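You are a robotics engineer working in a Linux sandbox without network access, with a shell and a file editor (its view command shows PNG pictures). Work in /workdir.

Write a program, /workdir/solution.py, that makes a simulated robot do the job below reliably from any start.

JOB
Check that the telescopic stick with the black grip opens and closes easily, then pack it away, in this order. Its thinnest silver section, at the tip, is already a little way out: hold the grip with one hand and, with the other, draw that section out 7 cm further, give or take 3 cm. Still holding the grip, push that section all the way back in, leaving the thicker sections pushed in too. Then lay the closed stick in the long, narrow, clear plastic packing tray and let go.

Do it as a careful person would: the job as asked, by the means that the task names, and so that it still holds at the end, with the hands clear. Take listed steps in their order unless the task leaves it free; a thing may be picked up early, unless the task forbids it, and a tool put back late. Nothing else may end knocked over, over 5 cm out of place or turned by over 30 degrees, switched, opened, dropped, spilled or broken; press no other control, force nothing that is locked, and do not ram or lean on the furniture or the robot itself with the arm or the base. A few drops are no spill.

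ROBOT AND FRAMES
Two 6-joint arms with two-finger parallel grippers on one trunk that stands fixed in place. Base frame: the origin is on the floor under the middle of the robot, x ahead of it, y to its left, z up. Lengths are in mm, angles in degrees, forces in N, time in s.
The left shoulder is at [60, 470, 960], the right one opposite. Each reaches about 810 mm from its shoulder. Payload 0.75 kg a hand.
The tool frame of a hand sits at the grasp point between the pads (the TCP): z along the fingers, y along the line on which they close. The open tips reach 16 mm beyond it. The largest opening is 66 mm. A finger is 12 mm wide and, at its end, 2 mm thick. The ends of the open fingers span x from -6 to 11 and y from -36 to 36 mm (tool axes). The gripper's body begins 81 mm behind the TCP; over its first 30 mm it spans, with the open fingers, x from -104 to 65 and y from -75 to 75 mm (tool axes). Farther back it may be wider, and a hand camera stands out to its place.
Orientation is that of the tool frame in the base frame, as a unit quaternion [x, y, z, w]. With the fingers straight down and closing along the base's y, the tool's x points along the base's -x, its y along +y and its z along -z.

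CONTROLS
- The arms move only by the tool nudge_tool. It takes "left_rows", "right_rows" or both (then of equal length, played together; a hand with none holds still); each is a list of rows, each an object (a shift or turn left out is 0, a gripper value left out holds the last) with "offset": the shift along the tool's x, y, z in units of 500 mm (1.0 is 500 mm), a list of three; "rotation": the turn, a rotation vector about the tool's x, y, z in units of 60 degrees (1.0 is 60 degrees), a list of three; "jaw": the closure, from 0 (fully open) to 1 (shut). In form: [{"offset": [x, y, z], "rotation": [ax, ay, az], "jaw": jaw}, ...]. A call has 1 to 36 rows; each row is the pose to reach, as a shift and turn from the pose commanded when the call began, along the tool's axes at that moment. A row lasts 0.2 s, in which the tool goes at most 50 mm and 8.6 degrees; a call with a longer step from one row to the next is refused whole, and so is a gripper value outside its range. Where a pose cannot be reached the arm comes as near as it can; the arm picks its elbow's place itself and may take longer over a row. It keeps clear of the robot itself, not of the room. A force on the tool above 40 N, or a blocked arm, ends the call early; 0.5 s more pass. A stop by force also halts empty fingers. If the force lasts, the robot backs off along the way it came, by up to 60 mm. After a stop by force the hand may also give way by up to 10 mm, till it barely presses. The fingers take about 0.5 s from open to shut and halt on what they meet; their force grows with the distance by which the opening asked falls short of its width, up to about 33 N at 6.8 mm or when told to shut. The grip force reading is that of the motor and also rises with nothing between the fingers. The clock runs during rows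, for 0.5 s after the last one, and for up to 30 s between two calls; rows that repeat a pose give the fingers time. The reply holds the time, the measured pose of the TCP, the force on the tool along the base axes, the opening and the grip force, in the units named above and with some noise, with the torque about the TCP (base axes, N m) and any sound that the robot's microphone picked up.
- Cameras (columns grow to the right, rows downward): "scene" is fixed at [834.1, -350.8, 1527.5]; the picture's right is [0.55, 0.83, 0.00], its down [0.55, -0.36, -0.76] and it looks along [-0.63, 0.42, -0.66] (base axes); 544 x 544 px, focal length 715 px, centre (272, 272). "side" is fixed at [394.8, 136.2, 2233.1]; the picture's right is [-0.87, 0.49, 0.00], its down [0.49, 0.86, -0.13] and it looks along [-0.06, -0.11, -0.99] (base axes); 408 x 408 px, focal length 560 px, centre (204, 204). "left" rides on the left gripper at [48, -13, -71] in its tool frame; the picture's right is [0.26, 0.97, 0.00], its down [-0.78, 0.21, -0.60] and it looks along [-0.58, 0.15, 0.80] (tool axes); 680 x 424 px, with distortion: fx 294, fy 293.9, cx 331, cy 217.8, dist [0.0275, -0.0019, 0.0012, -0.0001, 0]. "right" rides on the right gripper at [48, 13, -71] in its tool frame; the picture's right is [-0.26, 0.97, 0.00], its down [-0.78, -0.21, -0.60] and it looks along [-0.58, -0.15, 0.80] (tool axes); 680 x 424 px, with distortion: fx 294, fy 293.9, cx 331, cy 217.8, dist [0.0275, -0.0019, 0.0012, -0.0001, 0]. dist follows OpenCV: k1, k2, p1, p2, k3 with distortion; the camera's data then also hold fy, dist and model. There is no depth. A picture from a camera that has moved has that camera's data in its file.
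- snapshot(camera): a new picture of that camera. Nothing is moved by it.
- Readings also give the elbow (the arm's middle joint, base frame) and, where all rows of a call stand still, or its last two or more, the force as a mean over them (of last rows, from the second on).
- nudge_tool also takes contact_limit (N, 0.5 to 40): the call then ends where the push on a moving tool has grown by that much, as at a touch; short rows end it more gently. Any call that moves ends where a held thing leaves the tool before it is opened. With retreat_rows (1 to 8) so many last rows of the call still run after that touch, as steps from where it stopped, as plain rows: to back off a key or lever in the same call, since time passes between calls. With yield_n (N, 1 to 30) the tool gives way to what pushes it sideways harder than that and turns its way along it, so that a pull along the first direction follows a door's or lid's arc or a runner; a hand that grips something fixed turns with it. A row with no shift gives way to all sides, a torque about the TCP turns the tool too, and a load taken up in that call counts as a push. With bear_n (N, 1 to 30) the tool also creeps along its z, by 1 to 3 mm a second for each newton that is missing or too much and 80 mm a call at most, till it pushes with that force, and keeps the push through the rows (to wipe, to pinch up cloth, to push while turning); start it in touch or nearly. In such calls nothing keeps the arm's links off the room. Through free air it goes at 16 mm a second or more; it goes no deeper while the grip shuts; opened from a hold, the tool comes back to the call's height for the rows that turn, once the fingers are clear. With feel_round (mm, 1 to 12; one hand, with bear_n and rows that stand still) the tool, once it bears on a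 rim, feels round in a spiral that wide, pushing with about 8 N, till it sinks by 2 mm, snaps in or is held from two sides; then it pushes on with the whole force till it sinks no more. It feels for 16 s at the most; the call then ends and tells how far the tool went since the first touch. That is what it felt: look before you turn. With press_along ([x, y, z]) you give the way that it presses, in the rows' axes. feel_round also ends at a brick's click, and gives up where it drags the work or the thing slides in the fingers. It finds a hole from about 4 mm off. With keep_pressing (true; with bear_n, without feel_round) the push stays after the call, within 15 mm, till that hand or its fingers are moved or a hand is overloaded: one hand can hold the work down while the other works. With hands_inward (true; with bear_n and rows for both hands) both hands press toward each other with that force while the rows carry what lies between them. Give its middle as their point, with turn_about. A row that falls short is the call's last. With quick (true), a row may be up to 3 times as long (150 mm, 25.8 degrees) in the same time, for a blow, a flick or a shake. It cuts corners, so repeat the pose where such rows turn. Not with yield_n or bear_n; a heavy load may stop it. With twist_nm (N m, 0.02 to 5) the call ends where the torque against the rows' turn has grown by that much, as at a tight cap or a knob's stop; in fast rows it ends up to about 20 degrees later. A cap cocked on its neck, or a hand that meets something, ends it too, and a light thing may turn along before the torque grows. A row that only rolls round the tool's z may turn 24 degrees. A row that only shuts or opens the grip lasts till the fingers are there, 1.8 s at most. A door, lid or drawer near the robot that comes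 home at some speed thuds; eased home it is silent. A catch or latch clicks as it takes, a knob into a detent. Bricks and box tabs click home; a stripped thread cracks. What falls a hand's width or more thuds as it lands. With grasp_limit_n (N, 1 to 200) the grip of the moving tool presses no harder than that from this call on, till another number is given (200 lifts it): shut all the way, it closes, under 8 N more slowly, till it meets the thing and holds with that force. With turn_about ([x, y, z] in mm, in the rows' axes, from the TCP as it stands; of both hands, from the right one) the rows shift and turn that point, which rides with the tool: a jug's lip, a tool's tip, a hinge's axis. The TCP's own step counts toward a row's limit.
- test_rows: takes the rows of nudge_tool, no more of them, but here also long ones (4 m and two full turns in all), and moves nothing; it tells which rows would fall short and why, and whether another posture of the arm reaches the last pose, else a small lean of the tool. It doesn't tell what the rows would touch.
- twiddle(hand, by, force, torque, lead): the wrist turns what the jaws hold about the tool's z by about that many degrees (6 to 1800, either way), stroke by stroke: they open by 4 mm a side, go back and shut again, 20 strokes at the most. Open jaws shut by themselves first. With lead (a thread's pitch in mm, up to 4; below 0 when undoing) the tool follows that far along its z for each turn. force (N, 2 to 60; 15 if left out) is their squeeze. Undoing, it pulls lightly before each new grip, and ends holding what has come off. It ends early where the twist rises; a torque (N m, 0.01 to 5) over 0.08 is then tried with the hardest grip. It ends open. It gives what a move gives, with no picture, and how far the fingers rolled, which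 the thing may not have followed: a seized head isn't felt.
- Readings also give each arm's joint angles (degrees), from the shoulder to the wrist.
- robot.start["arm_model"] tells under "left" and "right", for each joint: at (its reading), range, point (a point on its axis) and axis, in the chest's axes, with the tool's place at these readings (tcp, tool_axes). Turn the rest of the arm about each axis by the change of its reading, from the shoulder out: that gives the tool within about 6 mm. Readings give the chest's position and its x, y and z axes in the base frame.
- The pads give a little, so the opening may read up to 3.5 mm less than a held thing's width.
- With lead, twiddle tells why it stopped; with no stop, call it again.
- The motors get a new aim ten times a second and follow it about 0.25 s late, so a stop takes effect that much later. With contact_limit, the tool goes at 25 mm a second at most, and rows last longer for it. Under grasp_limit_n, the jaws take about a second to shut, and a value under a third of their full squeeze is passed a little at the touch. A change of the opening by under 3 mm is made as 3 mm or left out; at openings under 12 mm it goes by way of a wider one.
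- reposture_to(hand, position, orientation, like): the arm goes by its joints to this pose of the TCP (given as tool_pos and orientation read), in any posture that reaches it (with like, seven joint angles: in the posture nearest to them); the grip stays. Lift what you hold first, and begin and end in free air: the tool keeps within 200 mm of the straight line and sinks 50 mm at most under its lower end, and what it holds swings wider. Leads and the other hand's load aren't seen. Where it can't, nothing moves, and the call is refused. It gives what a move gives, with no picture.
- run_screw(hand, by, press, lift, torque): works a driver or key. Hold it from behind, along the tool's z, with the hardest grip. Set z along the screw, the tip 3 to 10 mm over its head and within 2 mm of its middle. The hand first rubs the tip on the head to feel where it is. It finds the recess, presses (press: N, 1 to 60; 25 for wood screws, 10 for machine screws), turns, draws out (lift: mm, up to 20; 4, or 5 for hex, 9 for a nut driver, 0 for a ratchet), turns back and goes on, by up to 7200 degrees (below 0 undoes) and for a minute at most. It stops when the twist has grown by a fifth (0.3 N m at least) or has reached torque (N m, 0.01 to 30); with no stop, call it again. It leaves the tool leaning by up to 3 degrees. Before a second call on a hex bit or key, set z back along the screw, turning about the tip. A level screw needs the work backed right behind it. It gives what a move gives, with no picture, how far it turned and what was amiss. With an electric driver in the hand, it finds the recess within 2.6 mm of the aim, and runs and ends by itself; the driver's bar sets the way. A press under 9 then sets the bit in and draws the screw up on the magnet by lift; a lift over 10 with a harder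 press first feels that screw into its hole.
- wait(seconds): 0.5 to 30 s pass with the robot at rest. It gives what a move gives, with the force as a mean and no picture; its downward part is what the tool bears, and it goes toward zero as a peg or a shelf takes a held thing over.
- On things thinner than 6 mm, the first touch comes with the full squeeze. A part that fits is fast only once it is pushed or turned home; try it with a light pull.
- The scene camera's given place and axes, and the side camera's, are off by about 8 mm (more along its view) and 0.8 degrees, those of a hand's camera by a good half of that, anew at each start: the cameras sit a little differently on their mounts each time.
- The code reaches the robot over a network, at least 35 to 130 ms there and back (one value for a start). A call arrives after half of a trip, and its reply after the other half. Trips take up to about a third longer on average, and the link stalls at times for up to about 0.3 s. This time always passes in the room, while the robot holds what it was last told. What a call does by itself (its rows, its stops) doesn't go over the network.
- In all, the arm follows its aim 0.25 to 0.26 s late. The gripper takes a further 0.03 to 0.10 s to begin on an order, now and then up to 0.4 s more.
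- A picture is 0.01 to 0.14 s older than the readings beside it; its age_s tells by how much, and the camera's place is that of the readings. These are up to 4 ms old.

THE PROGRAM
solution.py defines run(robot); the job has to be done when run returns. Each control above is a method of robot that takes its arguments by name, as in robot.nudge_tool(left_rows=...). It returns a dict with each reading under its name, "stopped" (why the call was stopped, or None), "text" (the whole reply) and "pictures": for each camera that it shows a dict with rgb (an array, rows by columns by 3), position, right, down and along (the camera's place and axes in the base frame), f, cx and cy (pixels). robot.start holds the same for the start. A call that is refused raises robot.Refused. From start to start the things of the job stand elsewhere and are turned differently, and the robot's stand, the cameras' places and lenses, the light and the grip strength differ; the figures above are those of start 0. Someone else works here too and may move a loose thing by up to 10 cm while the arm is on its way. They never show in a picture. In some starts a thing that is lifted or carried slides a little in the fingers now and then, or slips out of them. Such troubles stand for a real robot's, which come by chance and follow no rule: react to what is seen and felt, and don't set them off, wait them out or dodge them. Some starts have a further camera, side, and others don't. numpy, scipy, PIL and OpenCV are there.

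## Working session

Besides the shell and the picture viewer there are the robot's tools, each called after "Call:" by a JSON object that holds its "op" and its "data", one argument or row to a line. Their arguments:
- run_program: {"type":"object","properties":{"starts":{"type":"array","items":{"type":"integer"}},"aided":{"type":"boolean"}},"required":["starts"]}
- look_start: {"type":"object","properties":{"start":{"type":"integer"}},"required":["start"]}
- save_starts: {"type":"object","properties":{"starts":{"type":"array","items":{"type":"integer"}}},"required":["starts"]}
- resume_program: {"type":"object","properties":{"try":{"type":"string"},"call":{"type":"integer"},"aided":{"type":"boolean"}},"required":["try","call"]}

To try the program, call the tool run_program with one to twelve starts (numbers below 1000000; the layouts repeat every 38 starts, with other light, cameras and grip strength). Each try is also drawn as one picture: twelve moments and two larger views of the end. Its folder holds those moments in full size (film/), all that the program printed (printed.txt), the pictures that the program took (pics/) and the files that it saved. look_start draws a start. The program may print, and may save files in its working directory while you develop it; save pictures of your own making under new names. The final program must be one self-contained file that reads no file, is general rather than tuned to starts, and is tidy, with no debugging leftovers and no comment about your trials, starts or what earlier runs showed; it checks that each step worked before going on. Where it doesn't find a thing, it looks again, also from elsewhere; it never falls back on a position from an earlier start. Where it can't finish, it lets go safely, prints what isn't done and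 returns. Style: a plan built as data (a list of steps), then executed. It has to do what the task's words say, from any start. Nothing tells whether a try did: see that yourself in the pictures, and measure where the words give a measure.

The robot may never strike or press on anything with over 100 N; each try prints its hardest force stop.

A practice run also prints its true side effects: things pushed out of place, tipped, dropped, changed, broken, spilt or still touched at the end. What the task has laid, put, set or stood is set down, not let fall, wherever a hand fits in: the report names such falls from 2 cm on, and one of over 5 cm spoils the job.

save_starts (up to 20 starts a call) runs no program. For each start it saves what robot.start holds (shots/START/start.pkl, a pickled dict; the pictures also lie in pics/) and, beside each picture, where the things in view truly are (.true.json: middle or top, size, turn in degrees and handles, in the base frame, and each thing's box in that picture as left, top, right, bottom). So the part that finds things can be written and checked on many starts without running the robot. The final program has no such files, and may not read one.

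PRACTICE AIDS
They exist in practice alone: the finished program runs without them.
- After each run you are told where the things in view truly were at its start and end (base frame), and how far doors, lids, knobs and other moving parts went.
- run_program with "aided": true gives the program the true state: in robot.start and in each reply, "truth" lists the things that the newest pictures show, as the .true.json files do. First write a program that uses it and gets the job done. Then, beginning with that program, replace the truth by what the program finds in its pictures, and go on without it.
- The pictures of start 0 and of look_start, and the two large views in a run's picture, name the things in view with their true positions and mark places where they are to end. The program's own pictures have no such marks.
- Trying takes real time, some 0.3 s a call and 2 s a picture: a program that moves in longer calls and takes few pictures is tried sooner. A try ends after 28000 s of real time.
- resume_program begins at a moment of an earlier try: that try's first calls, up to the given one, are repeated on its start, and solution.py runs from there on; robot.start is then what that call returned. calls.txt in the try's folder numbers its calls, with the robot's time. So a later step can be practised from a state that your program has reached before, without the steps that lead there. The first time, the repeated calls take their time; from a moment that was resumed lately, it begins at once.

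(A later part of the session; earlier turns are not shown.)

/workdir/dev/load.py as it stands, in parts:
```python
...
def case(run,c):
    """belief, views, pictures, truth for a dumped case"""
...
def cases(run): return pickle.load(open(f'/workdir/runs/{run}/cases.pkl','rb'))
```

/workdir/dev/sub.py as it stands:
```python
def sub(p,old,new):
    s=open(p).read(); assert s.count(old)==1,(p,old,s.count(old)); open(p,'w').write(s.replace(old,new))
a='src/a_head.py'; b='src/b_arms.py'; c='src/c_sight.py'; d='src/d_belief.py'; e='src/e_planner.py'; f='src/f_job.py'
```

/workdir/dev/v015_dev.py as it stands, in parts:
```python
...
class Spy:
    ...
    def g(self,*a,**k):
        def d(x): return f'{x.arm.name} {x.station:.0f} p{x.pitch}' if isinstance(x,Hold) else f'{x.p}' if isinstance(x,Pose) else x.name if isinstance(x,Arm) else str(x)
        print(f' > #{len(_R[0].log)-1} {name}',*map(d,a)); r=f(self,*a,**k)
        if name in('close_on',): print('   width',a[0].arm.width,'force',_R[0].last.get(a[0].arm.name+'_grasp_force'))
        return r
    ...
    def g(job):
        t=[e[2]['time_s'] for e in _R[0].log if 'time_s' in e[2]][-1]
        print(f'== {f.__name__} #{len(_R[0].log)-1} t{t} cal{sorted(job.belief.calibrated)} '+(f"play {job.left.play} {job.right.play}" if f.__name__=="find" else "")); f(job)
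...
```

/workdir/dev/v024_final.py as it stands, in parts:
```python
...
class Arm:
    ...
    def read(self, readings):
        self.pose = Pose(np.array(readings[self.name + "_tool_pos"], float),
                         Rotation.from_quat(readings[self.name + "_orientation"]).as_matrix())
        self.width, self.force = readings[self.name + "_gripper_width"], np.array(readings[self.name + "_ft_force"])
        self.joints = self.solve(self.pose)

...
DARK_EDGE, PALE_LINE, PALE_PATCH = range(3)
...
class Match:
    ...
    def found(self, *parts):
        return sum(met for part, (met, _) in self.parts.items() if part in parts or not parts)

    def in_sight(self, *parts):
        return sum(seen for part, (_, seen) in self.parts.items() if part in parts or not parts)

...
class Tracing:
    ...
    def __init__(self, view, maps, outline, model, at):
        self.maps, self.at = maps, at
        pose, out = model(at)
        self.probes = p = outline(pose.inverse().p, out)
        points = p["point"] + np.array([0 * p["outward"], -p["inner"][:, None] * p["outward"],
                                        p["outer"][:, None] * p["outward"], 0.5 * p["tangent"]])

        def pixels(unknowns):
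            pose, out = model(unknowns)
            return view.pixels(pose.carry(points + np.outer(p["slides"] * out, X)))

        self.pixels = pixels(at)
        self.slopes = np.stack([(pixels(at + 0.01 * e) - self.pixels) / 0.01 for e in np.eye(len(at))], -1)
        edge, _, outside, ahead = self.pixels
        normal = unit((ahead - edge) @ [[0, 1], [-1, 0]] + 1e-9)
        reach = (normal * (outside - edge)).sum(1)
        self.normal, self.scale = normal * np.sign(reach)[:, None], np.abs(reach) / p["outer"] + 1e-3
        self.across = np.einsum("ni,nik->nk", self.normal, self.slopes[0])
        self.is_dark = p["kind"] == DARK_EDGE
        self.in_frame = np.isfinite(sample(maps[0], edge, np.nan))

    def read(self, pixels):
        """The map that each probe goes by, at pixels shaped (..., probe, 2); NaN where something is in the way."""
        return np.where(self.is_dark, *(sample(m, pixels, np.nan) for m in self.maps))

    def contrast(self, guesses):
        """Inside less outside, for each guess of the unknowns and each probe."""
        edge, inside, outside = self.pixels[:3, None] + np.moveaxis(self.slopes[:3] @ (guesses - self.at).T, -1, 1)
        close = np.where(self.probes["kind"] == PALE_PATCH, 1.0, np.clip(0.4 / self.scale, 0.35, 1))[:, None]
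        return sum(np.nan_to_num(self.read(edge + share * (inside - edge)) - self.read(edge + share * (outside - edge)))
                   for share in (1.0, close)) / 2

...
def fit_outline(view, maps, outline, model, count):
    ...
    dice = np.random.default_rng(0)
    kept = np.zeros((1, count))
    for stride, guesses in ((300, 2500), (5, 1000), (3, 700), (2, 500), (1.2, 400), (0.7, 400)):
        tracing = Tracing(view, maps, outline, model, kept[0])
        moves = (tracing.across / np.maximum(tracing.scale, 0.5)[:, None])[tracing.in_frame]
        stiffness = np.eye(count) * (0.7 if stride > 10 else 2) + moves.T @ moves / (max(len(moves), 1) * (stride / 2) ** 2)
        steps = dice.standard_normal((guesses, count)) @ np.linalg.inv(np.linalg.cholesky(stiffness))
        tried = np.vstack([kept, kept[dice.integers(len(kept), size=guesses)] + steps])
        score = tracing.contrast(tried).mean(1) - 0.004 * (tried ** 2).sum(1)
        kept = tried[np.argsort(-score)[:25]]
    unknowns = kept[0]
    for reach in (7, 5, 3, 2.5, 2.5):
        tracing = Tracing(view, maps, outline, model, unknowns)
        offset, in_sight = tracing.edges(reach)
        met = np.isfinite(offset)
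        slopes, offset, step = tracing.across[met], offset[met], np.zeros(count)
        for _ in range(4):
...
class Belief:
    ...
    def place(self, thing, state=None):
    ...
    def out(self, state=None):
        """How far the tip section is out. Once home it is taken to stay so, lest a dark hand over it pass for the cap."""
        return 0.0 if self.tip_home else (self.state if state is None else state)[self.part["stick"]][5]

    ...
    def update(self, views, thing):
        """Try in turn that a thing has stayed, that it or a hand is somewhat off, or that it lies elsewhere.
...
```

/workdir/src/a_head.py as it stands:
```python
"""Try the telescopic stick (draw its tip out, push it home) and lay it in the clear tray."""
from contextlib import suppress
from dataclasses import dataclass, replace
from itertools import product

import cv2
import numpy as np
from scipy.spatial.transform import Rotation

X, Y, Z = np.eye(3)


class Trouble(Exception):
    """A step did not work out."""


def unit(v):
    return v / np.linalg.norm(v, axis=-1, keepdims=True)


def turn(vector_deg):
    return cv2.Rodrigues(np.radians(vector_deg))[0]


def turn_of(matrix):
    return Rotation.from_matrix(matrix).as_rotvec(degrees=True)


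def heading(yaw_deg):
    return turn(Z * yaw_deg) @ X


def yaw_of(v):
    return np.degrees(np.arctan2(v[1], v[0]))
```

```bash
cd /workdir && cat > dev/regress.py <<'E'
# regress.py tag : run all dumped cases with the present src, store results
exec(open('/workdir/dev/load.py').read())
from multiprocessing import Pool
cv2.setNumThreads(1)
runs=[os.path.basename(d) for d in sorted(glob.glob('/workdir/runs/02[15]_*')) if os.path.exists(d+'/cases.pkl')]
def one(run):
    R={}
    for c in cases(run):
        bel,views,pics,T=case(run,c); th=getattr(bel,c['thing']); g=bel.update(views,th); P=bel.place(th)
        true=np.linalg.norm(np.array(T['tip']['centre'])-T['stick']['centre'])-42 if 'tip' in T and 'stick' in T else np.nan
        R[run,c['at'],c['thing']]=dict(good={k:(m.found(),m.in_sight()) for k,m in g.items()},p=P.p,u=P.R[:,0],out=bel.out(),true=true)
    return R
with Pool(2) as p: R={k:v for r in p.map(one,runs,1) for k,v in r.items()}
pickle.dump(R,open(f'/tmp/reg_{sys.argv[1]}.pkl','wb'))
if len(sys.argv)>2:
    B=pickle.load(open(f'/tmp/reg_{sys.argv[2]}.pkl','rb'))
    for th in ('stick','tray'):
        K=[k for k in R if k[2]==th]
        print(th,len(K),'good',sum(len(B[k]['good']) for k in K),'->',sum(len(R[k]['good']) for k in K))
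        for k in K:
            a,b=B[k],R[k]; d=np.linalg.norm(a['p']-b['p'])
            if d>1.5 or abs(a['out']-b['out'])>1.5 or (th=='stick' and set(a['good'])!=set(b['good'])):
                print(' ',k[0][9:],k[1],'lost',set(a['good'])-set(b['good']) or '','won',set(b['good'])-set(a['good']) or '',f"d{d:.1f} out {a['out']:.1f}->{b['out']:.1f} true {b['true']:.0f}")
E
export OMP_NUM_THREADS=1 OPENBLAS_NUM_THREADS=1; time python3 dev/regress.py base && python3 - <<'E'
exec(open('dev/sub.py').read())
sub(d,'''        self.is_dark = p["kind"] == DARK_EDGE
''','''        self.weight = np.minimum(np.linalg.norm(ahead - edge, axis=1) / 0.2, 1)     # an edge seen end-on counts for little
        self.is_dark = p["kind"] == DARK_EDGE
''')
sub(d,'''        score = tracing.contrast(tried).mean(1) - 0.004''','''        score = (tracing.contrast(tried) * tracing.weight).mean(1) - 0.004''')
E
time python3 dev/regress.py w1 base
```

```text
stick 341 good 1045 -> 1050
  10 55 lost  won  d1.8 out 35.0->35.0 true 35
  10 164 lost  won {'left'} d0.6 out -0.1->-0.7 true 0
  26 96 lost  won  d3.3 out 34.7->34.6 true 34
  26 120 lost  won {'scene'} d0.9 out 34.6->34.9 true 35
  33 118 lost  won {'left'} d0.2 out 103.9->102.3 true 105
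  3030 100 lost  won {'right'} d0.2 out 119.3->124.7 true 125
  3075 92 lost  won {'right'} d0.1 out 106.0->109.1 true 109
tray 341 good 859 -> 859
real	3m13.412s
user	5m47.131s
sys	0m2.624s

real	2m49.244s
user	5m4.423s
sys	0m2.288s
```

```bash
cd /workdir; ls; ls src dev runs | head -120; cat dev/build.sh; wc -l src/*; grep -n "first_out" src/*
```

```text
__pycache__
dev
dump.py
dump2.py
pics
runs
shots
solution.py
src
start0
dev:
afterslide.py
build.sh
calib.py
calls.py
caltest.py
caltest2.py
casepic.py
cases.py
cmds.py
crop.py
drop.py
e1.py
e2.py
e20.py
e3.py
e4.py
e5.py
e6.py
endmargin.py
farside.py
farside2.py
findtest.py
hook.py
kin.py
lag.py
layouts.pkl
leadfit.py
lib0.py
lint.py
load.py
misses.py
mkdrop.py
mont.py
noside.py
pics.py
plans.py
reachmap.py
regress.py
resid.py
sub.py
summ.py
t1.py
t2.py
t3.py
t4.py
t5.py
t6.py
t7.py
trace.py
traytest.py
upd.py
v015_dev.py
v022_final.py
v024_final.py

runs:
003_start8
004_start26
005_start29
006_start21
006_start28
007_start2
007_start24
008_start11
008_start20
008_start23
008_start25
008_start30
008_start31
009_start8
010_start2
010_start8
011_start0
012_start0
013_start2
013_start29
013_start33
014_start10
014_start2
014_start29
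014_start33
015_start0
015_start1
015_start11
015_start12
015_start13
015_start14
015_start16
015_start17
015_start4
015_start5
015_start6
015_start7
016_start12230
016_start152025
016_start2121
016_start29549
016_start342026
016_start3859
016_start456028
016_start57024
016_start666
016_start760030
016_start9522
017_start456028
018_start0
018_start1
018_start2
018_start4
018_start5
018_start6
019_start11
019_start12
019_start13
019_start14
019_start16
019_start6
019_start8
020_start11
#!/bin/bash
# usage: dev/build.sh [extra files]   (no extras = final program)
cd /workdir
cat src/*.py "$@" > solution.py && python3 -m py_compile solution.py && wc -l solution.py
   36 src/a_head.py
  222 src/b_arms.py
  130 src/c_sight.py
  386 src/d_belief.py
  174 src/e_planner.py
  393 src/f_job.py
 1341 total
src/f_job.py:28:        self.first_out = self.hold = self.cap_pitch = None
src/f_job.py:272:            views = self.pictures(*self.body.arms) if lookout or self.first_out else self.pictures()
src/f_job.py:275:                self.first_out = self.first_out or self.belief.out()
src/f_job.py:285:        (place, self.cap_pitch), cost = self.planner.presenting(self.hold, self.hand_for, self.stick_place(), self.first_out + DRAW)
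src/f_job.py:294:        if self.belief.out() > self.first_out + 15:
src/f_job.py:295:            self.slide_tip(self.first_out, 10)
src/f_job.py:296:        self.slide_tip(self.first_out + DRAW, 12)
```

```bash
cd /workdir; cat src/f_job.py
```

```text
# ---------------------------------------------------------------- the job

RIGHT_READY = (20, 0, 92, 19, 81, -72)
PAST_WALL = 35.0        # a right hand that starts beside the practice wall first turns inward at the waist
LEFT_READY, LEFT_ASIDE = (57, 38, 42, 0, 92, -33), (85, 38, 42, 0, 92, -5)
FOLDED = (-54, 166, -80, 92, 0)
# A left hand that starts beyond the microphone folds back and turns round behind it.
BEHIND_MICROPHONE = [(-70, -30, 120, 0, 95, -20), (-75, -45, 145, -60, 85, 0), (-75, *FOLDED), (112, *FOLDED),
                     (112, -11, 140, -80, 92, 0), (112, 10, 102, -80, 92, 0), (80, 28, 66, -75, 88, 0), (58, 36, 45, -35, 85, -10)]
LOOKOUTS = [(LEFT_ASIDE, RIGHT_READY), (LEFT_ASIDE, (42, 15, 68, 0, 90, -48)), ((57, 38, 42, 0, 92, 95), (20, 15, 68, 0, 90, -50))]
HALF_OPEN = 44.0
SHUT = 1.8


class Job:
    def __init__(self, robot):
        self.robot, self.body = robot, Body(robot)
        self.left, self.right = self.body.arms
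        self.belief = Belief(self.body, robot.start)
        self.stick, self.tray = self.belief.stick, self.belief.tray
        self.planner = Planner(self.body, self.belief)
        self.fixed_cameras = [name for name in ("scene", "side") if name in robot.start["pictures"]]
        right_way = [(max(self.right.joints[0], PAST_WALL), *self.right.joints[1:]), RIGHT_READY]
        left_way = BEHIND_MICROPHONE * bool(self.left.joints[0] < 0) + [LEFT_READY]
        self.way_in = [(self.right, posture) for posture in right_way] + [(self.left, posture) for posture in left_way]
        self.first_out = self.hold = self.cap_pitch = None
        self.drawn = self.pushed = False

    # ---- looking

    def pictures(self, *arms):
        self.belief.allow_for_travel()
        names = [arm.name for arm in arms] + self.fixed_cameras
        views = [View(name, self.robot.snapshot(camera=name)["pictures"][name]) for name in names]
        for view in views[:len(arms)]:
            self.belief.observe_fingers(view)
        return views

    def look(self, *arms):
        """Look with the fixed cameras and those of some hands; gives the good matches of the stick and of the tray."""
        views = self.pictures(*arms)
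        return self.belief.update(views, self.stick), self.belief.update(views, self.tray)

    def stick_place(self):
        return self.belief.place(self.stick)

    def off_place(self, place):
        """How far the closed stick's ends are from where they would be at a place: along, across and in height."""
        ends = np.outer([STICK_REAR, STICK_FRONT], X)
        return np.abs((self.stick_place().carry(ends) - place.carry(ends)) @ turn(Z * yaw_of(place.R[:, 0]))).max(0)

    def hand_for(self, place):
        """Where the hand that holds the stick has to be for the stick to be at a place."""
        return place @ self.stick_place().inverse() @ self.belief.hand(self.stick.holder)

    # ---- moving

    def insist(self, arm, motion):
        """Make a motion, going on after a stop or two."""
        for _ in range(3):
            stopped = motion()
            self.check_hold()
            if not stopped:
                return
        raise Trouble(f"the {arm.name} arm did not get there ({stopped})")

    def check_hold(self):
        """If the stick has slipped out of its hold, open that hand; the other may still have the cap, and lays it down."""
        if self.stick.holder and self.stick.holder.width < 10:
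            other = self.body.other(self.stick.holder)
            self.let_go()
            if other.width < 20:
                self.belief.expect_out(self.belief.out(), 30)
                self.body.glide(other, other.pose.shifted((TABLE_TOP + FINGERTIP + 5 - self.belief.hand(other).p[2]) * Z), step=10)
                self.body.jaws(other, HALF_OPEN)
            raise Trouble("the stick slipped out of the fingers")

    def move(self, arm, pose, within=1.5, step=28.0):
        """Take a hand along a line to where it truly is to be."""
        self.insist(arm, lambda: self.body.settle(arm, self.belief.reading_for(arm, pose), within, step))

    def jaws(self, arm, opening):
        self.insist(arm, lambda: self.body.jaws(arm, opening))

    def rise(self, arm):
        """Lift an empty hand until its fingertips are clear above the stick."""
        hand = self.belief.hand(arm)
        near = self.stick.anchor is not None and np.linalg.norm(self.stick_place().inverse().carry(hand.p)[1:]) < 50
        missing = (self.stick_place().p[2] if near else TABLE_TOP + GRIP[2]) + 42 - hand.p[2]
        if missing > 8:
            self.move(arm, hand.shifted(missing * Z), within=7)

    def travel(self, arm, posture):
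        if np.abs(arm.joints - posture).max() > 3.5:
            self.rise(arm)
            self.insist(arm, lambda: self.body.swing(arm, np.array(posture, float)))

    def clear_away(self, arm):
        self.travel(arm, LEFT_ASIDE if arm is self.left else RIGHT_READY)

    # ---- handling the stick

    def reach(self, hold):
        """Bring an open hand down around the stick, looking and correcting on the way."""
        arm, anchor, heights = hold.arm, self.stick.anchor, (0,)
        planned_cost = self.planner.pick_cost(hold, self.stick_place())
        fitted, opening = self.planner.fitted(hold, self.stick_place())
        if arm.width < opening - 4 or self.belief.hand(arm).gap(fitted.on(self.stick_place()))[0] > 25:
            self.travel(arm, self.belief.joints_for(arm, hold.on(self.stick_place()).shifted(HOVER * Z)))
            heights = HOVER, 20, 0
        for height in heights:
            wanted = HALF_OPEN if height == HOVER else opening
            if abs(arm.width - wanted) > 4:
                self.jaws(arm, wanted)
            tolerance = 2.2 + height / 10 * opening / HALF_OPEN
            for _ in range(5):
                self.move(arm, fitted.on(self.stick_place()).shifted(height * Z), within=0.8 * tolerance)
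                seen, _ = self.look(arm)
                if arm.name not in seen:
                    raise Trouble(f"the {arm.name} hand does not see the stick")
                if self.stick.anchor is not anchor or self.planner.pick_cost(hold, self.stick_place()) > planned_cost + 12:
                    raise Trouble("things lie otherwise than was planned for")
                fitted, opening = self.planner.fitted(hold, self.stick_place())
                hand, goal = self.belief.hand(arm), fitted.on(self.stick_place()).shifted(height * Z)
                distance = off_by(hand, goal)
                if distance < tolerance and hand.gap(goal)[1] < tolerance + 0.5:
                    break
            if distance > 2.5 * tolerance:
                raise Trouble(f"the {arm.name} hand stays {distance:.0f} mm off the stick")
        return opening

    def close_on(self, hold):
        opening = self.reach(hold)
        self.jaws(hold.arm, 0)
        if not -4 < hold.arm.width - 2 * radius_at(hold.station) < 1.3:
            self.jaws(hold.arm, opening)
            self.rise(hold.arm)
            raise Trouble(f"the {hold.arm.name} hand did not get hold of the stick")

    def take(self, hold):
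        """Grasp the lying stick, which the pads then centre and align."""
        self.clear_away(self.body.other(hold.arm))
        self.close_on(hold)
        held = self.belief.hand(hold.arm).inverse() @ self.stick_place()
        along, across = unit(held.R[:, 0] * [1, 0, 1]), np.sign(held.R[1, 1]) * Y
        anchor = Pose(held.carry(hold.station * X) * [1, 0, 1], np.column_stack([along, across, np.cross(along, across)]))
        self.belief.put(self.stick, anchor, hold.station, [2, 0.4, 1.5, 0.6, 1.0, 0.5], hold.arm)
        self.hold = hold

    def let_go(self, opening=HALF_OPEN):
        arm = self.stick.holder
        self.belief.lay(self.stick, self.stick_place(), (4, 4, 1.5, 0.5))
        self.hold, self.drawn = None, self.pushed
        self.jaws(arm, opening)

    def lift(self):
        """Raise the held stick, and see that it hangs level and high enough to pass over the tray."""
        for _ in range(3):
            here = self.stick_place()
            place = lying(*here.p[:2], yaw_of(here.R[:, 0]), CARRY_HEIGHT)
            place = rolled(place, turn_of(place.R.T @ here.R)[0])
            if self.off_place(place)[2] < 6:
                return
            self.move(self.hold.arm, self.hand_for(place), within=4, step=14)
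            self.look(self.hold.arm)
        if self.off_place(place)[2] > 9:
            raise Trouble("the stick droops in the fingers")

    def carry(self, place, height):
        self.move(self.hold.arm, self.hand_for(place.shifted((height - place.p[2]) * Z)), within=4, step=18)

    def set_down(self, place):
        arm, here = self.hold.arm, self.stick_place()
        if self.planner.in_the_way(here, place):
            self.lift()
        elif here.p[2] < place.p[2] + 3:
            self.move(arm, self.belief.hand(arm).shifted(6 * Z), within=4)
        self.carry(place, self.stick_place().p[2])
        self.move(arm, self.hand_for(place), within=3, step=10)
        self.let_go(self.planner.fitted(self.hold, place)[1])
        self.rise(arm)
        self.look(arm)

    def put_back(self, holds):
        """Lay the held stick on the bare table, where one of these holds can be taken."""
        arm, here = self.hold.arm, self.stick_place()
        self.clear_away(self.body.other(arm))
        place, cost = self.planner.work_place(
            holds, here, lambda place: self.planner.strain(arm, self.hand_for(place), self.hand_for(place).shifted(HOVER * Z)))
        if not np.isfinite(cost):
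            raise Trouble("there is no place to lay the stick down")
        self.set_down(place)

    def fetch(self, holds_now):
        """Shift the stick, by either hand, until one of the best holds is easy; then take that."""
        if self.hold:
            self.put_back(holds_now())
        for strokes in range(6):
            holds, here = holds_now(), self.stick_place()
            hold, extra = self.planner.direct_hold(holds, here)
            if extra < 8 or strokes == 5:
                break
            goal, cost = self.planner.work_place(holds, here, lambda place: 15 * self.planner.in_the_way(here, place))
            stroke = self.planner.stroke(here, goal) if np.isfinite(cost) else None
            if stroke is None or here.gap(stroke[1])[0] < 8:
                break
            self.take(stroke[0])
            self.set_down(stroke[1])
        if not np.isfinite(extra):
            raise Trouble("the stick cannot be brought within reach")
        self.take(hold)

    def slide_tip(self, goal, tolerance, press=0.0):
        """With the right hand on the cap, slide the tip section until it is seen to be `goal` mm out.

        The soft arms give, so the hand is sent beyond the goal; to `press` it home, that much farther and back.
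        """
        give = 9.0
        for _ in range(4):
            if self.stick_place().carry((CAP_STATION + self.belief.out()) * X)[2] < CARRY_HEIGHT - 13:
                self.lift()
            self.close_on(Hold(self.right, CAP_STATION + self.belief.out(), self.cap_pitch, bite=11))
            distance = goal - self.belief.out()
            way = -1 if press else np.sign(distance)
            for shift in [distance + way * (give + press)] + [press] * bool(press):
                hand = self.belief.hand(self.right).shifted(shift * self.stick_place().R[:, 0])
                self.body.glide(self.right, self.belief.reading_for(self.right, hand), step=7, straight=True)
            self.belief.expect_out(max(goal, 1.0), 3 + abs(distance) / 20)
            self.belief.loosen("stick", [2, 0, 0.5, 0.5, 1.5, 0])
            self.check_hold()
            kept_cap = self.right.width > CAP[2]
            self.jaws(self.right, HALF_OPEN)
            seen, _ = self.look(self.right, self.left)
            if any(match.found("cap") >= 4 for match in seen.values()) and abs(self.belief.out() - goal) < tolerance:
                return
            give = np.clip(give + kept_cap * way * (goal - self.belief.out()), 4, give + 12)
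        raise Trouble(f"the tip section stays {self.belief.out():.0f} mm out instead of {goal:.0f} mm")

    # ---- what is still to do

    def untried(self):
        return not self.pushed or self.belief.out() > 2 * SHUT

    def unpacked(self):
        return self.hold is not None or np.any(self.off_place(self.planner.in_tray()) > (8, 11, 5))

    def holds_grip(self):
        return self.hold is not None and self.hold in self.planner.grips()

    def hold_gets_to_tray(self):
        if self.hold is None or abs(self.hold.station - BALANCE) > 50:
            return False
        _, cost = self.planner.roll_in_tray(self.hold.arm, self.hand_for)
        return cost <= min(self.planner.carrying_holds().values()) + REGRASP_COST

    # ---- the steps

    def get_ready(self):
        while self.way_in:
            self.travel(*self.way_in[0])
            del self.way_in[0]
        for arm in self.body.arms:
            self.body.measure_play(arm)

    def find(self):
        for lookout in [None] + LOOKOUTS:
            for arm, posture in zip(self.body.arms, lookout or ()):
                if arm is not self.stick.holder:
                    self.travel(arm, posture)
            views = self.pictures(*self.body.arms) if lookout or self.first_out else self.pictures()
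            stick_seen, tray_seen = (self.belief.update(views, thing) for thing in (self.stick, self.tray))
            if stick_seen and tray_seen:
                self.first_out = self.first_out or self.belief.out()
                return
        if not stick_seen or self.tray.lost:
            raise Trouble(f"the {'tray' if stick_seen else 'stick'} is not to be seen")

    def take_grip(self):
        self.fetch(self.planner.grips)

    def hold_out(self):
        self.lift()
        (place, self.cap_pitch), cost = self.planner.presenting(self.hold, self.hand_for, self.stick_place(), self.first_out + DRAW)
        if not np.isfinite(cost):
            raise Trouble("the right hand cannot get to the tip")
        if np.any(self.off_place(place) > 7):
            self.rise(self.right)
            self.carry(place, CARRY_HEIGHT)
            self.look(self.left, self.right)

    def draw_tip(self):
        if self.belief.out() > self.first_out + 15:
            self.slide_tip(self.first_out, 10)
        self.slide_tip(self.first_out + DRAW, 12)
        self.drawn = True

    def push_tip(self):
        self.slide_tip(0.0, SHUT, press=16)
        self.pushed = self.belief.tip_home = True

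    def take_for_tray(self):
        if not np.isfinite(min(self.planner.carrying_holds().values())):
            raise Trouble("the tray is out of reach")
        self.fetch(self.planner.carrying_holds)

    def pack(self):
        arm, other, anchor = self.hold.arm, self.body.other(self.hold.arm), self.tray.anchor
        self.clear_away(other)
        self.lift()
        roll, cost = self.planner.roll_in_tray(arm, self.hand_for)
        if not np.isfinite(cost):
            raise Trouble("the tray is out of reach with this hold")
        self.carry(self.planner.release_place(roll), CARRY_HEIGHT + roll / 7)
        if (posture := self.planner.watching(other)) is not None:
            self.travel(other, posture)
        for higher, tolerance in ((10, (3.0, 3.5, 6.0)), (0, (2.5, 3.0, 4.0))):
            for moves in range(7):
                stick_seen, _ = self.look(arm, other)
                if not stick_seen or self.tray.lost or self.tray.anchor is not anchor:
                    raise Trouble("the tray or the stick is not where it was")
                place = self.planner.release_place(roll, higher)
                if np.all(self.off_place(place) / tolerance < 1 + moves / 10) or moves == 6:
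                    break
                self.move(arm, self.hand_for(place), within=0.8 * tolerance[0], step=10)
        if np.any(self.off_place(place) > (4.5, 6, 7)):
            raise Trouble("the stick does not get in line with the tray")
        self.let_go(arm.width + 9)
        self.body.glide(arm, arm.pose @ Pose(-28 * Z, np.eye(3)), step=10, straight=True)
        self.look(arm, other)

    def check(self):
        for arm in (self.right, self.left):
            self.clear_away(arm)
        self.belief.tip_home = False
        self.belief.expect_out(0.0, 1)
        self.find()
        self.belief.tip_home = not self.untried()
        if self.unpacked() or self.untried():
            raise Trouble("the stick does not lie closed in the tray")

    def leave_safely(self):
        """Lay down what is held, and take the hands away."""
        with suppress(Trouble, self.robot.Refused):
            if self.hold:
                self.put_back({self.hold: 0.0})
        with suppress(Trouble, self.robot.Refused):
            if self.hold:
                self.move(self.hold.arm, self.belief.hand(self.hold.arm).shifted((self.planner.in_tray(9).p - self.stick_place().p) * Z))
        if self.hold:
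            self.let_go()
        for arm in () if self.way_in else (self.right, self.left):
            with suppress(Trouble, self.robot.Refused):
                self.clear_away(arm)


@dataclass
class Step:
    purpose: str
    action: callable
    needed: callable = lambda job: True


PLAN = [
    Step("bring both hands over the table", Job.get_ready, lambda job: job.way_in),
    Step("find the stick and the tray", Job.find),
    Step("take the black grip in the left hand", Job.take_grip, lambda job: job.untried() and not job.holds_grip()),
    Step("hold the tip out to the right hand", Job.hold_out, Job.untried),
    Step("draw the tip section out by 7 cm", Job.draw_tip, lambda job: not job.drawn),
    Step("push the tip section all the way in", Job.push_tip, Job.untried),
    Step("take a hold that gets to the tray", Job.take_for_tray, lambda job: job.unpacked() and not job.hold_gets_to_tray()),
    Step("lay the stick in the tray", Job.pack, Job.unpacked),
    Step("clear the hands away and see that the stick lies in the tray", Job.check),
]
PASSES = 12


def run(robot):
    """Go through the plan; after a setback go through it again, leaving out what is done."""
    job, index = Job(robot), 0
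    for _ in range(PASSES):
        try:
            for index, step in enumerate(PLAN):
                if step.needed(job):
                    step.action(job)
        except (Trouble, robot.Refused) as trouble:
            print(f"Setback while trying to {PLAN[index].purpose}: {trouble}.")
        else:
            print("The stick has been opened and closed, and lies in the tray.")
            return
    job.leave_safely()
    print("Not done: " + "; ".join(step.purpose for step in PLAN[index:]) + ".")
```

```bash
cd /workdir; cat src/a_head.py src/d_belief.py
```

```text
"""Try the telescopic stick (draw its tip out, push it home) and lay it in the clear tray."""
from contextlib import suppress
from dataclasses import dataclass, replace
from itertools import product

import cv2
import numpy as np
from scipy.spatial.transform import Rotation

X, Y, Z = np.eye(3)


class Trouble(Exception):
    """A step did not work out."""


def unit(v):
    return v / np.linalg.norm(v, axis=-1, keepdims=True)


def turn(vector_deg):
    return cv2.Rodrigues(np.radians(vector_deg))[0]


def turn_of(matrix):
    return Rotation.from_matrix(matrix).as_rotvec(degrees=True)


def heading(yaw_deg):
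    return turn(Z * yaw_deg) @ X


def yaw_of(v):
    return np.degrees(np.arctan2(v[1], v[0]))




# ---------------------------------------------------------------- fitting shapes to pictures

CROSSWISE = ("butt", "grip end", "collars", "cap", "ends", "ribs")


@dataclass(eq=False)
class Thing:
    """Something with a known outline. Its anchor is a pose on the table, or in the hand of its holder."""
    name: str
    outline: callable
    height: float = 0.0
    anchor: Pose = None
    holder: Arm = None
    lost: bool = True


@dataclass
class Match:
    """How well an outline lies on a picture: for each part, the probes in sight and those that met an edge."""
    state: np.ndarray
    spread: np.ndarray
    surprise: float
    contrast: float
    parts: dict

    def found(self, *parts):
        return sum(met for part, (met, _) in self.parts.items() if part in parts or not parts)

    def in_sight(self, *parts):
        return sum(seen for part, (_, seen) in self.parts.items() if part in parts or not parts)

    def share(self, *parts):
        return self.found(*parts) / max(1, self.in_sight(*parts))

    @property
    def merit(self):
        return self.found() * (self.contrast - 0.01 * self.surprise ** 2)

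    @property
    def good(self):
        return (self.found() >= 8 and self.share() > 0.65 and self.contrast > 0.2 and self.surprise < 5.5
                and self.found(*CROSSWISE) + 1.5 > 0.55 * self.in_sight(*CROSSWISE))

    @property
    def missing(self):
        """More of the thing should have shown."""
        return (not self.good and self.in_sight() - self.found() >= 6) or any(
            self.in_sight(part) >= least and self.share(part) < 0.3 for part, least in (("cap", 6), ("grip end", 5)))


class Tracing:
    """An outline laid on a picture: where its probes fall, and how they move with each of seven unknowns."""

    def __init__(self, view, maps, outline, model, at):
        self.maps, self.at = maps, at
        pose, out = model(at)
        self.probes = p = outline(pose.inverse().p, out)
        points = p["point"] + np.array([0 * p["outward"], -p["inner"][:, None] * p["outward"],
                                        p["outer"][:, None] * p["outward"], 0.5 * p["tangent"]])

        def pixels(unknowns):
            pose, out = model(unknowns)
            return view.pixels(pose.carry(points + np.outer(p["slides"] * out, X)))

        self.pixels = pixels(at)
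        self.slopes = np.stack([(pixels(at + 0.01 * e) - self.pixels) / 0.01 for e in np.eye(len(at))], -1)
        edge, _, outside, ahead = self.pixels
        normal = unit((ahead - edge) @ [[0, 1], [-1, 0]] + 1e-9)
        reach = (normal * (outside - edge)).sum(1)
        self.normal, self.scale = normal * np.sign(reach)[:, None], np.abs(reach) / p["outer"] + 1e-3
        self.across = np.einsum("ni,nik->nk", self.normal, self.slopes[0])
        self.weight = np.minimum(np.linalg.norm(ahead - edge, axis=1) / 0.2, 1)     # an edge seen end-on counts for little
        self.is_dark = p["kind"] == DARK_EDGE
        self.in_frame = np.isfinite(sample(maps[0], edge, np.nan))

    def read(self, pixels):
        """The map that each probe goes by, at pixels shaped (..., probe, 2); NaN where something is in the way."""
        return np.where(self.is_dark, *(sample(m, pixels, np.nan) for m in self.maps))

    def contrast(self, guesses):
        """Inside less outside, for each guess of the unknowns and each probe."""
        edge, inside, outside = self.pixels[:3, None] + np.moveaxis(self.slopes[:3] @ (guesses - self.at).T, -1, 1)
        close = np.where(self.probes["kind"] == PALE_PATCH, 1.0, np.clip(0.4 / self.scale, 0.35, 1))[:, None]
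        return sum(np.nan_to_num(self.read(edge + share * (inside - edge)) - self.read(edge + share * (outside - edge)))
                   for share in (1.0, close)) / 2

    def edges(self, reach):
        """For each probe: the offset in pixels of the best edge within reach (or NaN), and whether it is in sight."""
        offsets = np.arange(-reach - 0.5, reach + 0.6, 0.5)
        flank = np.where(self.is_dark, 1.0, 1.5 * self.probes["half"] * self.scale + 1.6)

        def along(shift):
            return self.read(self.pixels[0] + (offsets[:, None] + shift * flank)[..., None] * self.normal)

        before, line, after = along(-1), (along(-0.3) + along(0.3)) / 2, along(1)
        answer = np.where(self.is_dark, before - after, line - (np.where(np.isnan(before), line, before) + after) / 2)
        low, mid, high = answer[:-2], answer[1:-1], answer[2:]
        peak = (mid >= low) & (mid > high) & (mid > np.where(self.is_dark, 0.1, 0.04))
        best = np.where(peak, mid * np.exp(-0.7 * (offsets[1:-1, None] / reach) ** 2), 0).argmax(0)
        low, mid, high, peak = (a[best, np.arange(len(best))] for a in (low, mid, high, peak))
        offset = offsets[1:-1][best] + 0.25 * (low - high) / np.minimum(low - 2 * mid + high, -1e-6)
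        behind = np.maximum(*(sample(self.maps[0], self.pixels[k], np.nan) * use for k, use in ((2, 1), (0, ~self.is_dark))))
        clear = np.isfinite(answer[np.abs(offsets) < 0.6]).all(0) & (behind < 0.6) & (self.probes["kind"] != PALE_PATCH)
        return np.where(peak & clear, offset, np.nan), clear


def fit_outline(view, maps, outline, model, count):
    """Find the unknowns (each of unit spread) that lay an outline on a picture: by chance first, then by its edges."""
    dice = np.random.default_rng(0)
    kept = np.zeros((1, count))
    for stride, guesses in ((300, 2500), (5, 1000), (3, 700), (2, 500), (1.2, 400), (0.7, 400)):
        tracing = Tracing(view, maps, outline, model, kept[0])
        moves = (tracing.across / np.maximum(tracing.scale, 0.5)[:, None])[tracing.in_frame]
        stiffness = np.eye(count) * (0.7 if stride > 10 else 2) + moves.T @ moves / (max(len(moves), 1) * (stride / 2) ** 2)
        steps = dice.standard_normal((guesses, count)) @ np.linalg.inv(np.linalg.cholesky(stiffness))
        tried = np.vstack([kept, kept[dice.integers(len(kept), size=guesses)] + steps])
        score = (tracing.contrast(tried) * tracing.weight).mean(1) - 0.004 * (tried ** 2).sum(1)
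        kept = tried[np.argsort(-score)[:25]]
    unknowns = kept[0]
    for reach in (7, 5, 3, 2.5, 2.5):
        tracing = Tracing(view, maps, outline, model, unknowns)
        offset, in_sight = tracing.edges(reach)
        met = np.isfinite(offset)
        slopes, offset, step = tracing.across[met], offset[met], np.zeros(count)
        for _ in range(4):
            weight = 1 / (1 + ((offset - slopes @ step) / (reach / 3)) ** 2) / 1.2 ** 2
            stiffness = np.eye(count) + slopes.T @ (weight[:, None] * slopes)
            step = np.linalg.solve(stiffness, slopes.T @ (weight * offset) - unknowns)
        unknowns = unknowns + step
    met[met] = np.abs(offset - slopes @ step) < np.maximum(1.3, 0.6 * tracing.scale[met])
    names = tracing.probes["part"]
    in_sight &= met | (names != "ribs")     # these hardly show in the shade or through a wall
    parts = {str(part): (int(met[names == part].sum()), int(in_sight[names == part].sum())) for part in np.unique(names)}
    contrast = tracing.contrast(unknowns[None])[0, in_sight].sum() / max(1, in_sight.sum())
    return unknowns, np.linalg.inv(stiffness), contrast, parts


def lying(x, y, yaw, height=TABLE_TOP + GRIP[2]):
    return Pose(np.array([x, y, height]), turn(Z * yaw))


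def from_above(view, eye, xs, ys, height):
    """The pixels at which a level grid shows."""
    grid = np.stack([*np.meshgrid(xs, ys), np.full((len(ys), len(xs)), height)], -1)
    return view.pixels(eye.inverse().carry(grid))


def search_table(view, thing, eye, out, count=3):
    """The likeliest poses of a thing lying on the table, from a picture redrawn as if seen from above."""
    cell = 3.0
    xs, ys = np.arange(150, 900, cell), np.arange(-520, 560, cell)
    pixels = from_above(view, eye, xs, ys, TABLE_TOP + 10)
    maps = [cv2.GaussianBlur(sample(m, pixels), (0, 0), 0.8) for m in (view.dark, view.pale)]
    p = thing.outline(1000 * Z, out)
    points = p["point"] + np.outer(p["slides"] * out, X)
    half = int((np.linalg.norm(points, axis=1).max() + 24) / cell)
    best, best_yaw = np.full(pixels.shape[:2], -1.0), np.zeros(pixels.shape[:2])
    for yaw in np.arange(0, 360, 3.0):
        stencils = np.zeros((2, 2 * half + 1, 2 * half + 1), np.float32)
        for way, distance in ((1, -p["inner"]), (-1, p["outer"] + 2)):
            spots = np.round((points + distance[:, None] * p["outward"]) @ turn(Z * yaw).T / cell).astype(int) + half
            np.add.at(stencils, ((p["kind"] != DARK_EDGE).astype(int), spots[:, 1], spots[:, 0]), way / len(p))
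        score = sum(cv2.filter2D(m, -1, s, borderType=cv2.BORDER_CONSTANT) for m, s in zip(maps, stencils) if s.any())
        best_yaw, best = np.where(score > best, yaw, best_yaw), np.maximum(score, best)
    poses = []
    for _ in range(count):
        row, column = np.unravel_index(best.argmax(), best.shape)
        poses.append(Pose(np.array([xs[column], ys[row], TABLE_TOP + thing.height]), turn(Z * best_yaw[row, column])))
        best[np.hypot(xs - xs[column], ys[:, None] - ys[row]) < 45] = -1
    return poses


# ---------------------------------------------------------------- what is known of the scene

class Belief:
    """A Kalman filter over the two things, the cameras' true places and the errors of the arms' readings.

    A thing has six numbers beside its anchor: along, across, up, yaw, dip, and how far its tip section is out.
    """
    FIXED_CAMERA, HAND_CAMERA = (8, 8, 16, 0.6, 0.6, 0.6), (4.5, 4.5, 9, 0.45, 0.45, 0.45)
    ARM, ARM_AMISS = (1.0, 1.2, 1.5, 2.0, 2.0, 4.0, 4.0, 4.0, 3.0), (0.5, 0.5, 0.5, 1.5, 1.5, 1.5, 9.0, 9.0, 4.0)
    NUDGES = (0.3, 0.3, 0.05, 0.1, 0.02, 0.2), (7, 7, 1, 3, 0.5, 3)
    SLIPS = (0.8, 0.1, 0.4, 0.2, 0.7, 0.3), (9, 0.5, 3, 2, 6, 8), (3, 0.3, 1, 1, 2, 45)

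    def __init__(self, body, readings):
        self.arms = {arm.name: arm for arm in body.arms}
        spreads = {"stick": np.zeros(6), "tray": np.zeros(6), "scene": self.FIXED_CAMERA, "side": self.FIXED_CAMERA,
                   "left": self.ARM, "right": self.ARM, "left eye": self.HAND_CAMERA, "right eye": self.HAND_CAMERA}
        ends = np.cumsum([len(s) for s in spreads.values()])
        self.part = {name: slice(end - len(s), end) for (name, s), end in zip(spreads.items(), ends)}
        self.state, self.spread = np.zeros(ends[-1]), np.diag(np.concatenate(list(spreads.values())) ** 2)
        self.stick, self.tray = Thing("stick", stick_outline, GRIP[2]), Thing("tray", tray_outline)
        self.tip_home = False
        self.expect_out(30.0, 15)
        self.mounts = {name: arm.pose.inverse() @ View(name, readings["pictures"][name]).given
                       for name, arm in self.arms.items()}
        self.overview, self.calibrated = View("scene", readings["pictures"]["scene"]), set()
        self.last_joints = {name: arm.joints for name, arm in self.arms.items()}

    def hand(self, arm, state=None):
        """Where a hand truly is."""
        error = (self.state if state is None else state)[self.part[arm.name]]
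        return arm.tool(arm.joints + error[:6]).shifted(error[6:])

    def joints_for(self, arm, pose):
        """What an arm's joints will read when its hand truly is at a pose."""
        error = self.state[self.part[arm.name]]
        return arm.solve(pose.shifted(-error[6:])) - error[:6]

    def reading_for(self, arm, pose):
        return arm.tool(self.joints_for(arm, pose))

    def eye(self, view, state=None):
        state = self.state if state is None else state
        arm = self.arms.get(view.name)
        error = state[self.part[view.name + " eye" if arm else view.name]]
        given = self.hand(arm, state) @ self.mounts[view.name] if arm else view.given
        return given @ Pose(error[:3], turn(error[3:]))

    def place(self, thing, state=None):
        state = self.state if state is None else state
        anchor = self.hand(thing.holder, state) @ thing.anchor if thing.holder else thing.anchor
        if thing.name not in self.part:
            return anchor
        along, across, up, yaw, dip, _ = state[self.part[thing.name]]
        axes = turn(Z * yaw) @ turn(Y * dip)
        return anchor @ Pose(np.array([0, across, up]) + along * axes[:, 0], axes)

    def out(self, state=None):
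        """How far the tip section is out. Once home it is taken to stay so, lest a dark hand over it pass for the cap."""
        return 0.0 if self.tip_home else (self.state if state is None else state)[self.part["stick"]][5]

    def gap_to_tray(self, points):
        inside = np.abs(self.place(self.tray).inverse().carry(np.atleast_2d(points))[:, :2])
        return np.linalg.norm(np.maximum(inside - [TRAY_HALF_LENGTH, TRAY_HALF_WIDTH], 0), axis=1).min()

    def stick_gap(self, stick):
        return self.gap_to_tray(stick.carry(np.outer(np.linspace(STICK_REAR, STICK_FRONT + self.out(), 18), X)))

    def table_edge(self):
        """The x at which the wooden top ends, going from the tray toward the robot."""
        x, y, _ = self.place(self.tray).p
        xs = np.arange(x, x - 400, -4.0)
        pixels = from_above(self.overview, self.eye(self.overview), xs, y + np.arange(-250, 300, 4.0), TABLE_TOP)
        dark = sample(self.overview.dark, pixels, np.nan)
        wooden = (dark < 0.3).sum(0) / np.maximum(np.isfinite(dark).sum(0), 1)
        return xs[np.argmax(np.r_[wooden[5:] < 0.12, True]) + 4]

    def put(self, thing, anchor, station, spreads, holder=None):
        """Start afresh with a thing, its anchor lying at a station along it."""
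        part = self.part[thing.name]
        thing.anchor, thing.holder = anchor, holder
        self.state[part][:5], self.spread[part], self.spread[:, part] = [-station, 0, 0, 0, 0], 0, 0
        self.loosen(thing.name, spreads)

    def lay(self, thing, pose, spreads):
        """Put a thing down at about a pose (spreads along, across, in yaw and of the tip); the tray may prop the stick up."""
        propped = thing is self.stick and self.tray.anchor is not None and self.stick_gap(pose) < 6
        raised, up, dip = (7, 5, 1.5) if propped else (0, 0.4, 0.15)
        along, across, yaw, out = spreads
        self.put(thing, lying(*pose.p[:2], yaw_of(pose.R[:, 0]), TABLE_TOP + thing.height + raised), 0, [along, across, up, yaw, dip, out])

    def expect_out(self, out, spread):
        self.state[self.part["stick"]][5] = out
        self.loosen("stick", [0, 0, 0, 0, 0, spread])

    def loosen(self, name, spreads):
        self.spread[self.part[name], self.part[name]] += np.diag(np.square(spreads, dtype=float))

    def allow_for_travel(self):
        """The arms' errors change as they move."""
        for name, arm in self.arms.items():
            travel = np.linalg.norm(arm.joints - self.last_joints[name])
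            self.loosen(name, np.array(self.ARM) * min(0.08 + 0.04 * np.sqrt(travel), 0.5))
            self.last_joints[name] = arm.joints

    def maps(self, view, thing):
        """The picture's maps, with NaN where fingers or the stick are in front of the thing."""
        from_world, mask = self.eye(view).inverse(), np.zeros(view.dark.shape, np.uint8)

        def cover(pose, corners):
            corners = (from_world @ pose).carry(corners)
            if np.sum(corners[:, 2] > 5) >= 3:
                cv2.fillConvexPoly(mask, cv2.convexHull(np.int32(8 * view.pixels(corners[corners[:, 2] > 5]))), 1, shift=3)

        for arm, way in product(self.arms.values(), (1, -1)) if thing.name in self.part else ():
            cover(self.hand(arm), finger_hull(arm.width, way))
        mask = cv2.dilate(mask, np.ones((5, 5), np.uint8))
        if thing is self.tray and self.stick.anchor is not None:
            ring = np.array([turn(X * angle) @ Y for angle in range(0, 360, 30)])
            stations = np.r_[np.linspace(*GRIP[:2], 5), np.linspace(GRIP[1], COLLARS[0], 4)[1:], CAP[1] + self.out()]
            for start, end in zip(stations, stations[1:]):
                radius = radius_at((start + end) / 2)
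                cover(self.place(self.stick), np.vstack([radius * ring + start * X, radius * ring + end * X]))
        return [np.where(mask, np.float32("nan"), m) for m in (view.dark, view.pale)]

    def match(self, view, thing):
        """Fit a thing to a picture, within what the belief allows."""
        def seen(state):
            return self.eye(view, state).inverse() @ self.place(thing, state), self.out(state) * (thing is self.stick)

        def as_numbers(pose, out):
            return np.r_[pose.p, 2 * turn_of(pose.R @ expected.R.T), out]

        expected, out = seen(self.state)
        slopes = np.array([as_numbers(*seen(self.state + 0.01 * e)) - as_numbers(expected, out)
                           for e in np.eye(len(self.state))]).T / 0.01
        variances, axes = np.linalg.eigh(slopes @ self.spread @ slopes.T)
        basis = self.spread @ slopes.T @ axes[:, variances > 1e-4] / np.sqrt(variances[variances > 1e-4])
        unknowns, left_over, contrast, parts = fit_outline(view, self.maps(view, thing), thing.outline,
                                                           lambda u: seen(self.state + basis @ u), basis.shape[1])
        state = self.state + basis @ unknowns
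        surprise = np.linalg.norm(unknowns) + max(0.0, -2 - self.out(state)) * (thing is self.stick)
        return Match(state, self.spread - basis @ (np.eye(len(unknowns)) - left_over) @ basis.T, surprise, contrast, parts)

    def observe(self, view, thing):
        match = self.match(view, thing)
        if match.good:
            self.state, self.spread = match.state.copy(), match.spread.copy()
        return match

    def observe_fingers(self, view):
        """The open fingers, seen against the wood in their hand's own picture, tell how its camera sits."""
        arm = self.arms[view.name]
        if view.name not in self.calibrated and arm.width > 38:
            fingers = Thing("fingers", lambda eye, out: finger_outline(arm.width), anchor=Pose(0 * Z, np.eye(3)), holder=arm)
            match = self.match(view, fingers)
            if match.good and match.found() >= 24 and min(met for met, _ in match.parts.values()) >= 2:
                self.state, self.spread = match.state, match.spread
                self.calibrated.add(view.name)

    def keep(self):
        return self.state.copy(), self.spread.copy(), [(thing, thing.anchor, thing.holder) for thing in (self.stick, self.tray)]

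    def restore(self, kept):
        self.state, self.spread = kept[0].copy(), kept[1].copy()
        for thing, anchor, holder in kept[2]:
            thing.anchor, thing.holder = anchor, holder

    def search(self, view, thing):
        """Look for a thing anywhere on the table, and put it roughly where it is found."""
        before, tried = self.keep(), []
        for pose in search_table(view, thing, self.eye(view), self.out() * (thing is self.stick)):
            for half_turn in (0, 180):
                self.restore(before)
                self.lay(thing, Pose(pose.p, pose.R @ turn(Z * half_turn)), (8, 5, 3, 15))
                tried.append((self.match(view, thing), self.keep()))
        match, kept = max(tried, key=lambda t: t[0].good * t[0].merit)
        found = match.good and match.found() >= 28 and match.share() > 0.75 and match.found(*CROSSWISE) >= 10
        self.restore(kept if found else before)
        return found

    def update(self, views, thing):
        """Try in turn that a thing has stayed, that it or a hand is somewhat off, or that it lies elsewhere.

        Keeps what suits the pictures best, and gives the good matches by camera. A thing that is merely hidden is not lost.
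        """
        def guesses():
            free_hands = [view.name for view in views if self.arms.get(view.name) not in (None, thing.holder)]
            for rank, spreads in enumerate(() if thing.anchor is None else self.SLIPS if thing.holder else self.NUDGES):
                self.loosen(thing.name, spreads)
                for name in free_hands if rank and thing is self.stick else ():
                    self.loosen(name, self.ARM_AMISS)
                yield views
            for first in [] if thing.holder else views:
                if self.search(first, thing):
                    yield sorted(views, key=lambda view: view is not first)

        before = self.keep()
        best = 0.0, before, {}
        for rank, ordered in enumerate(guesses()):
            matches = {view.name: self.observe(view, thing) for view in ordered}
            missing = any(match.missing for match in matches.values())
            thing.lost |= missing and rank == 0
            good = {name: match for name, match in matches.items() if match.good}
            merit = sum(match.found() + 2 * match.found(*CROSSWISE) for match in good.values()) / (1 + 0.1 * rank)
            if merit > best[0]:
                best = merit, self.keep(), good
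            if good and not missing:
                break
            self.restore(before)
        self.restore(best[1])
        thing.lost &= not best[2]
        return best[2]
```

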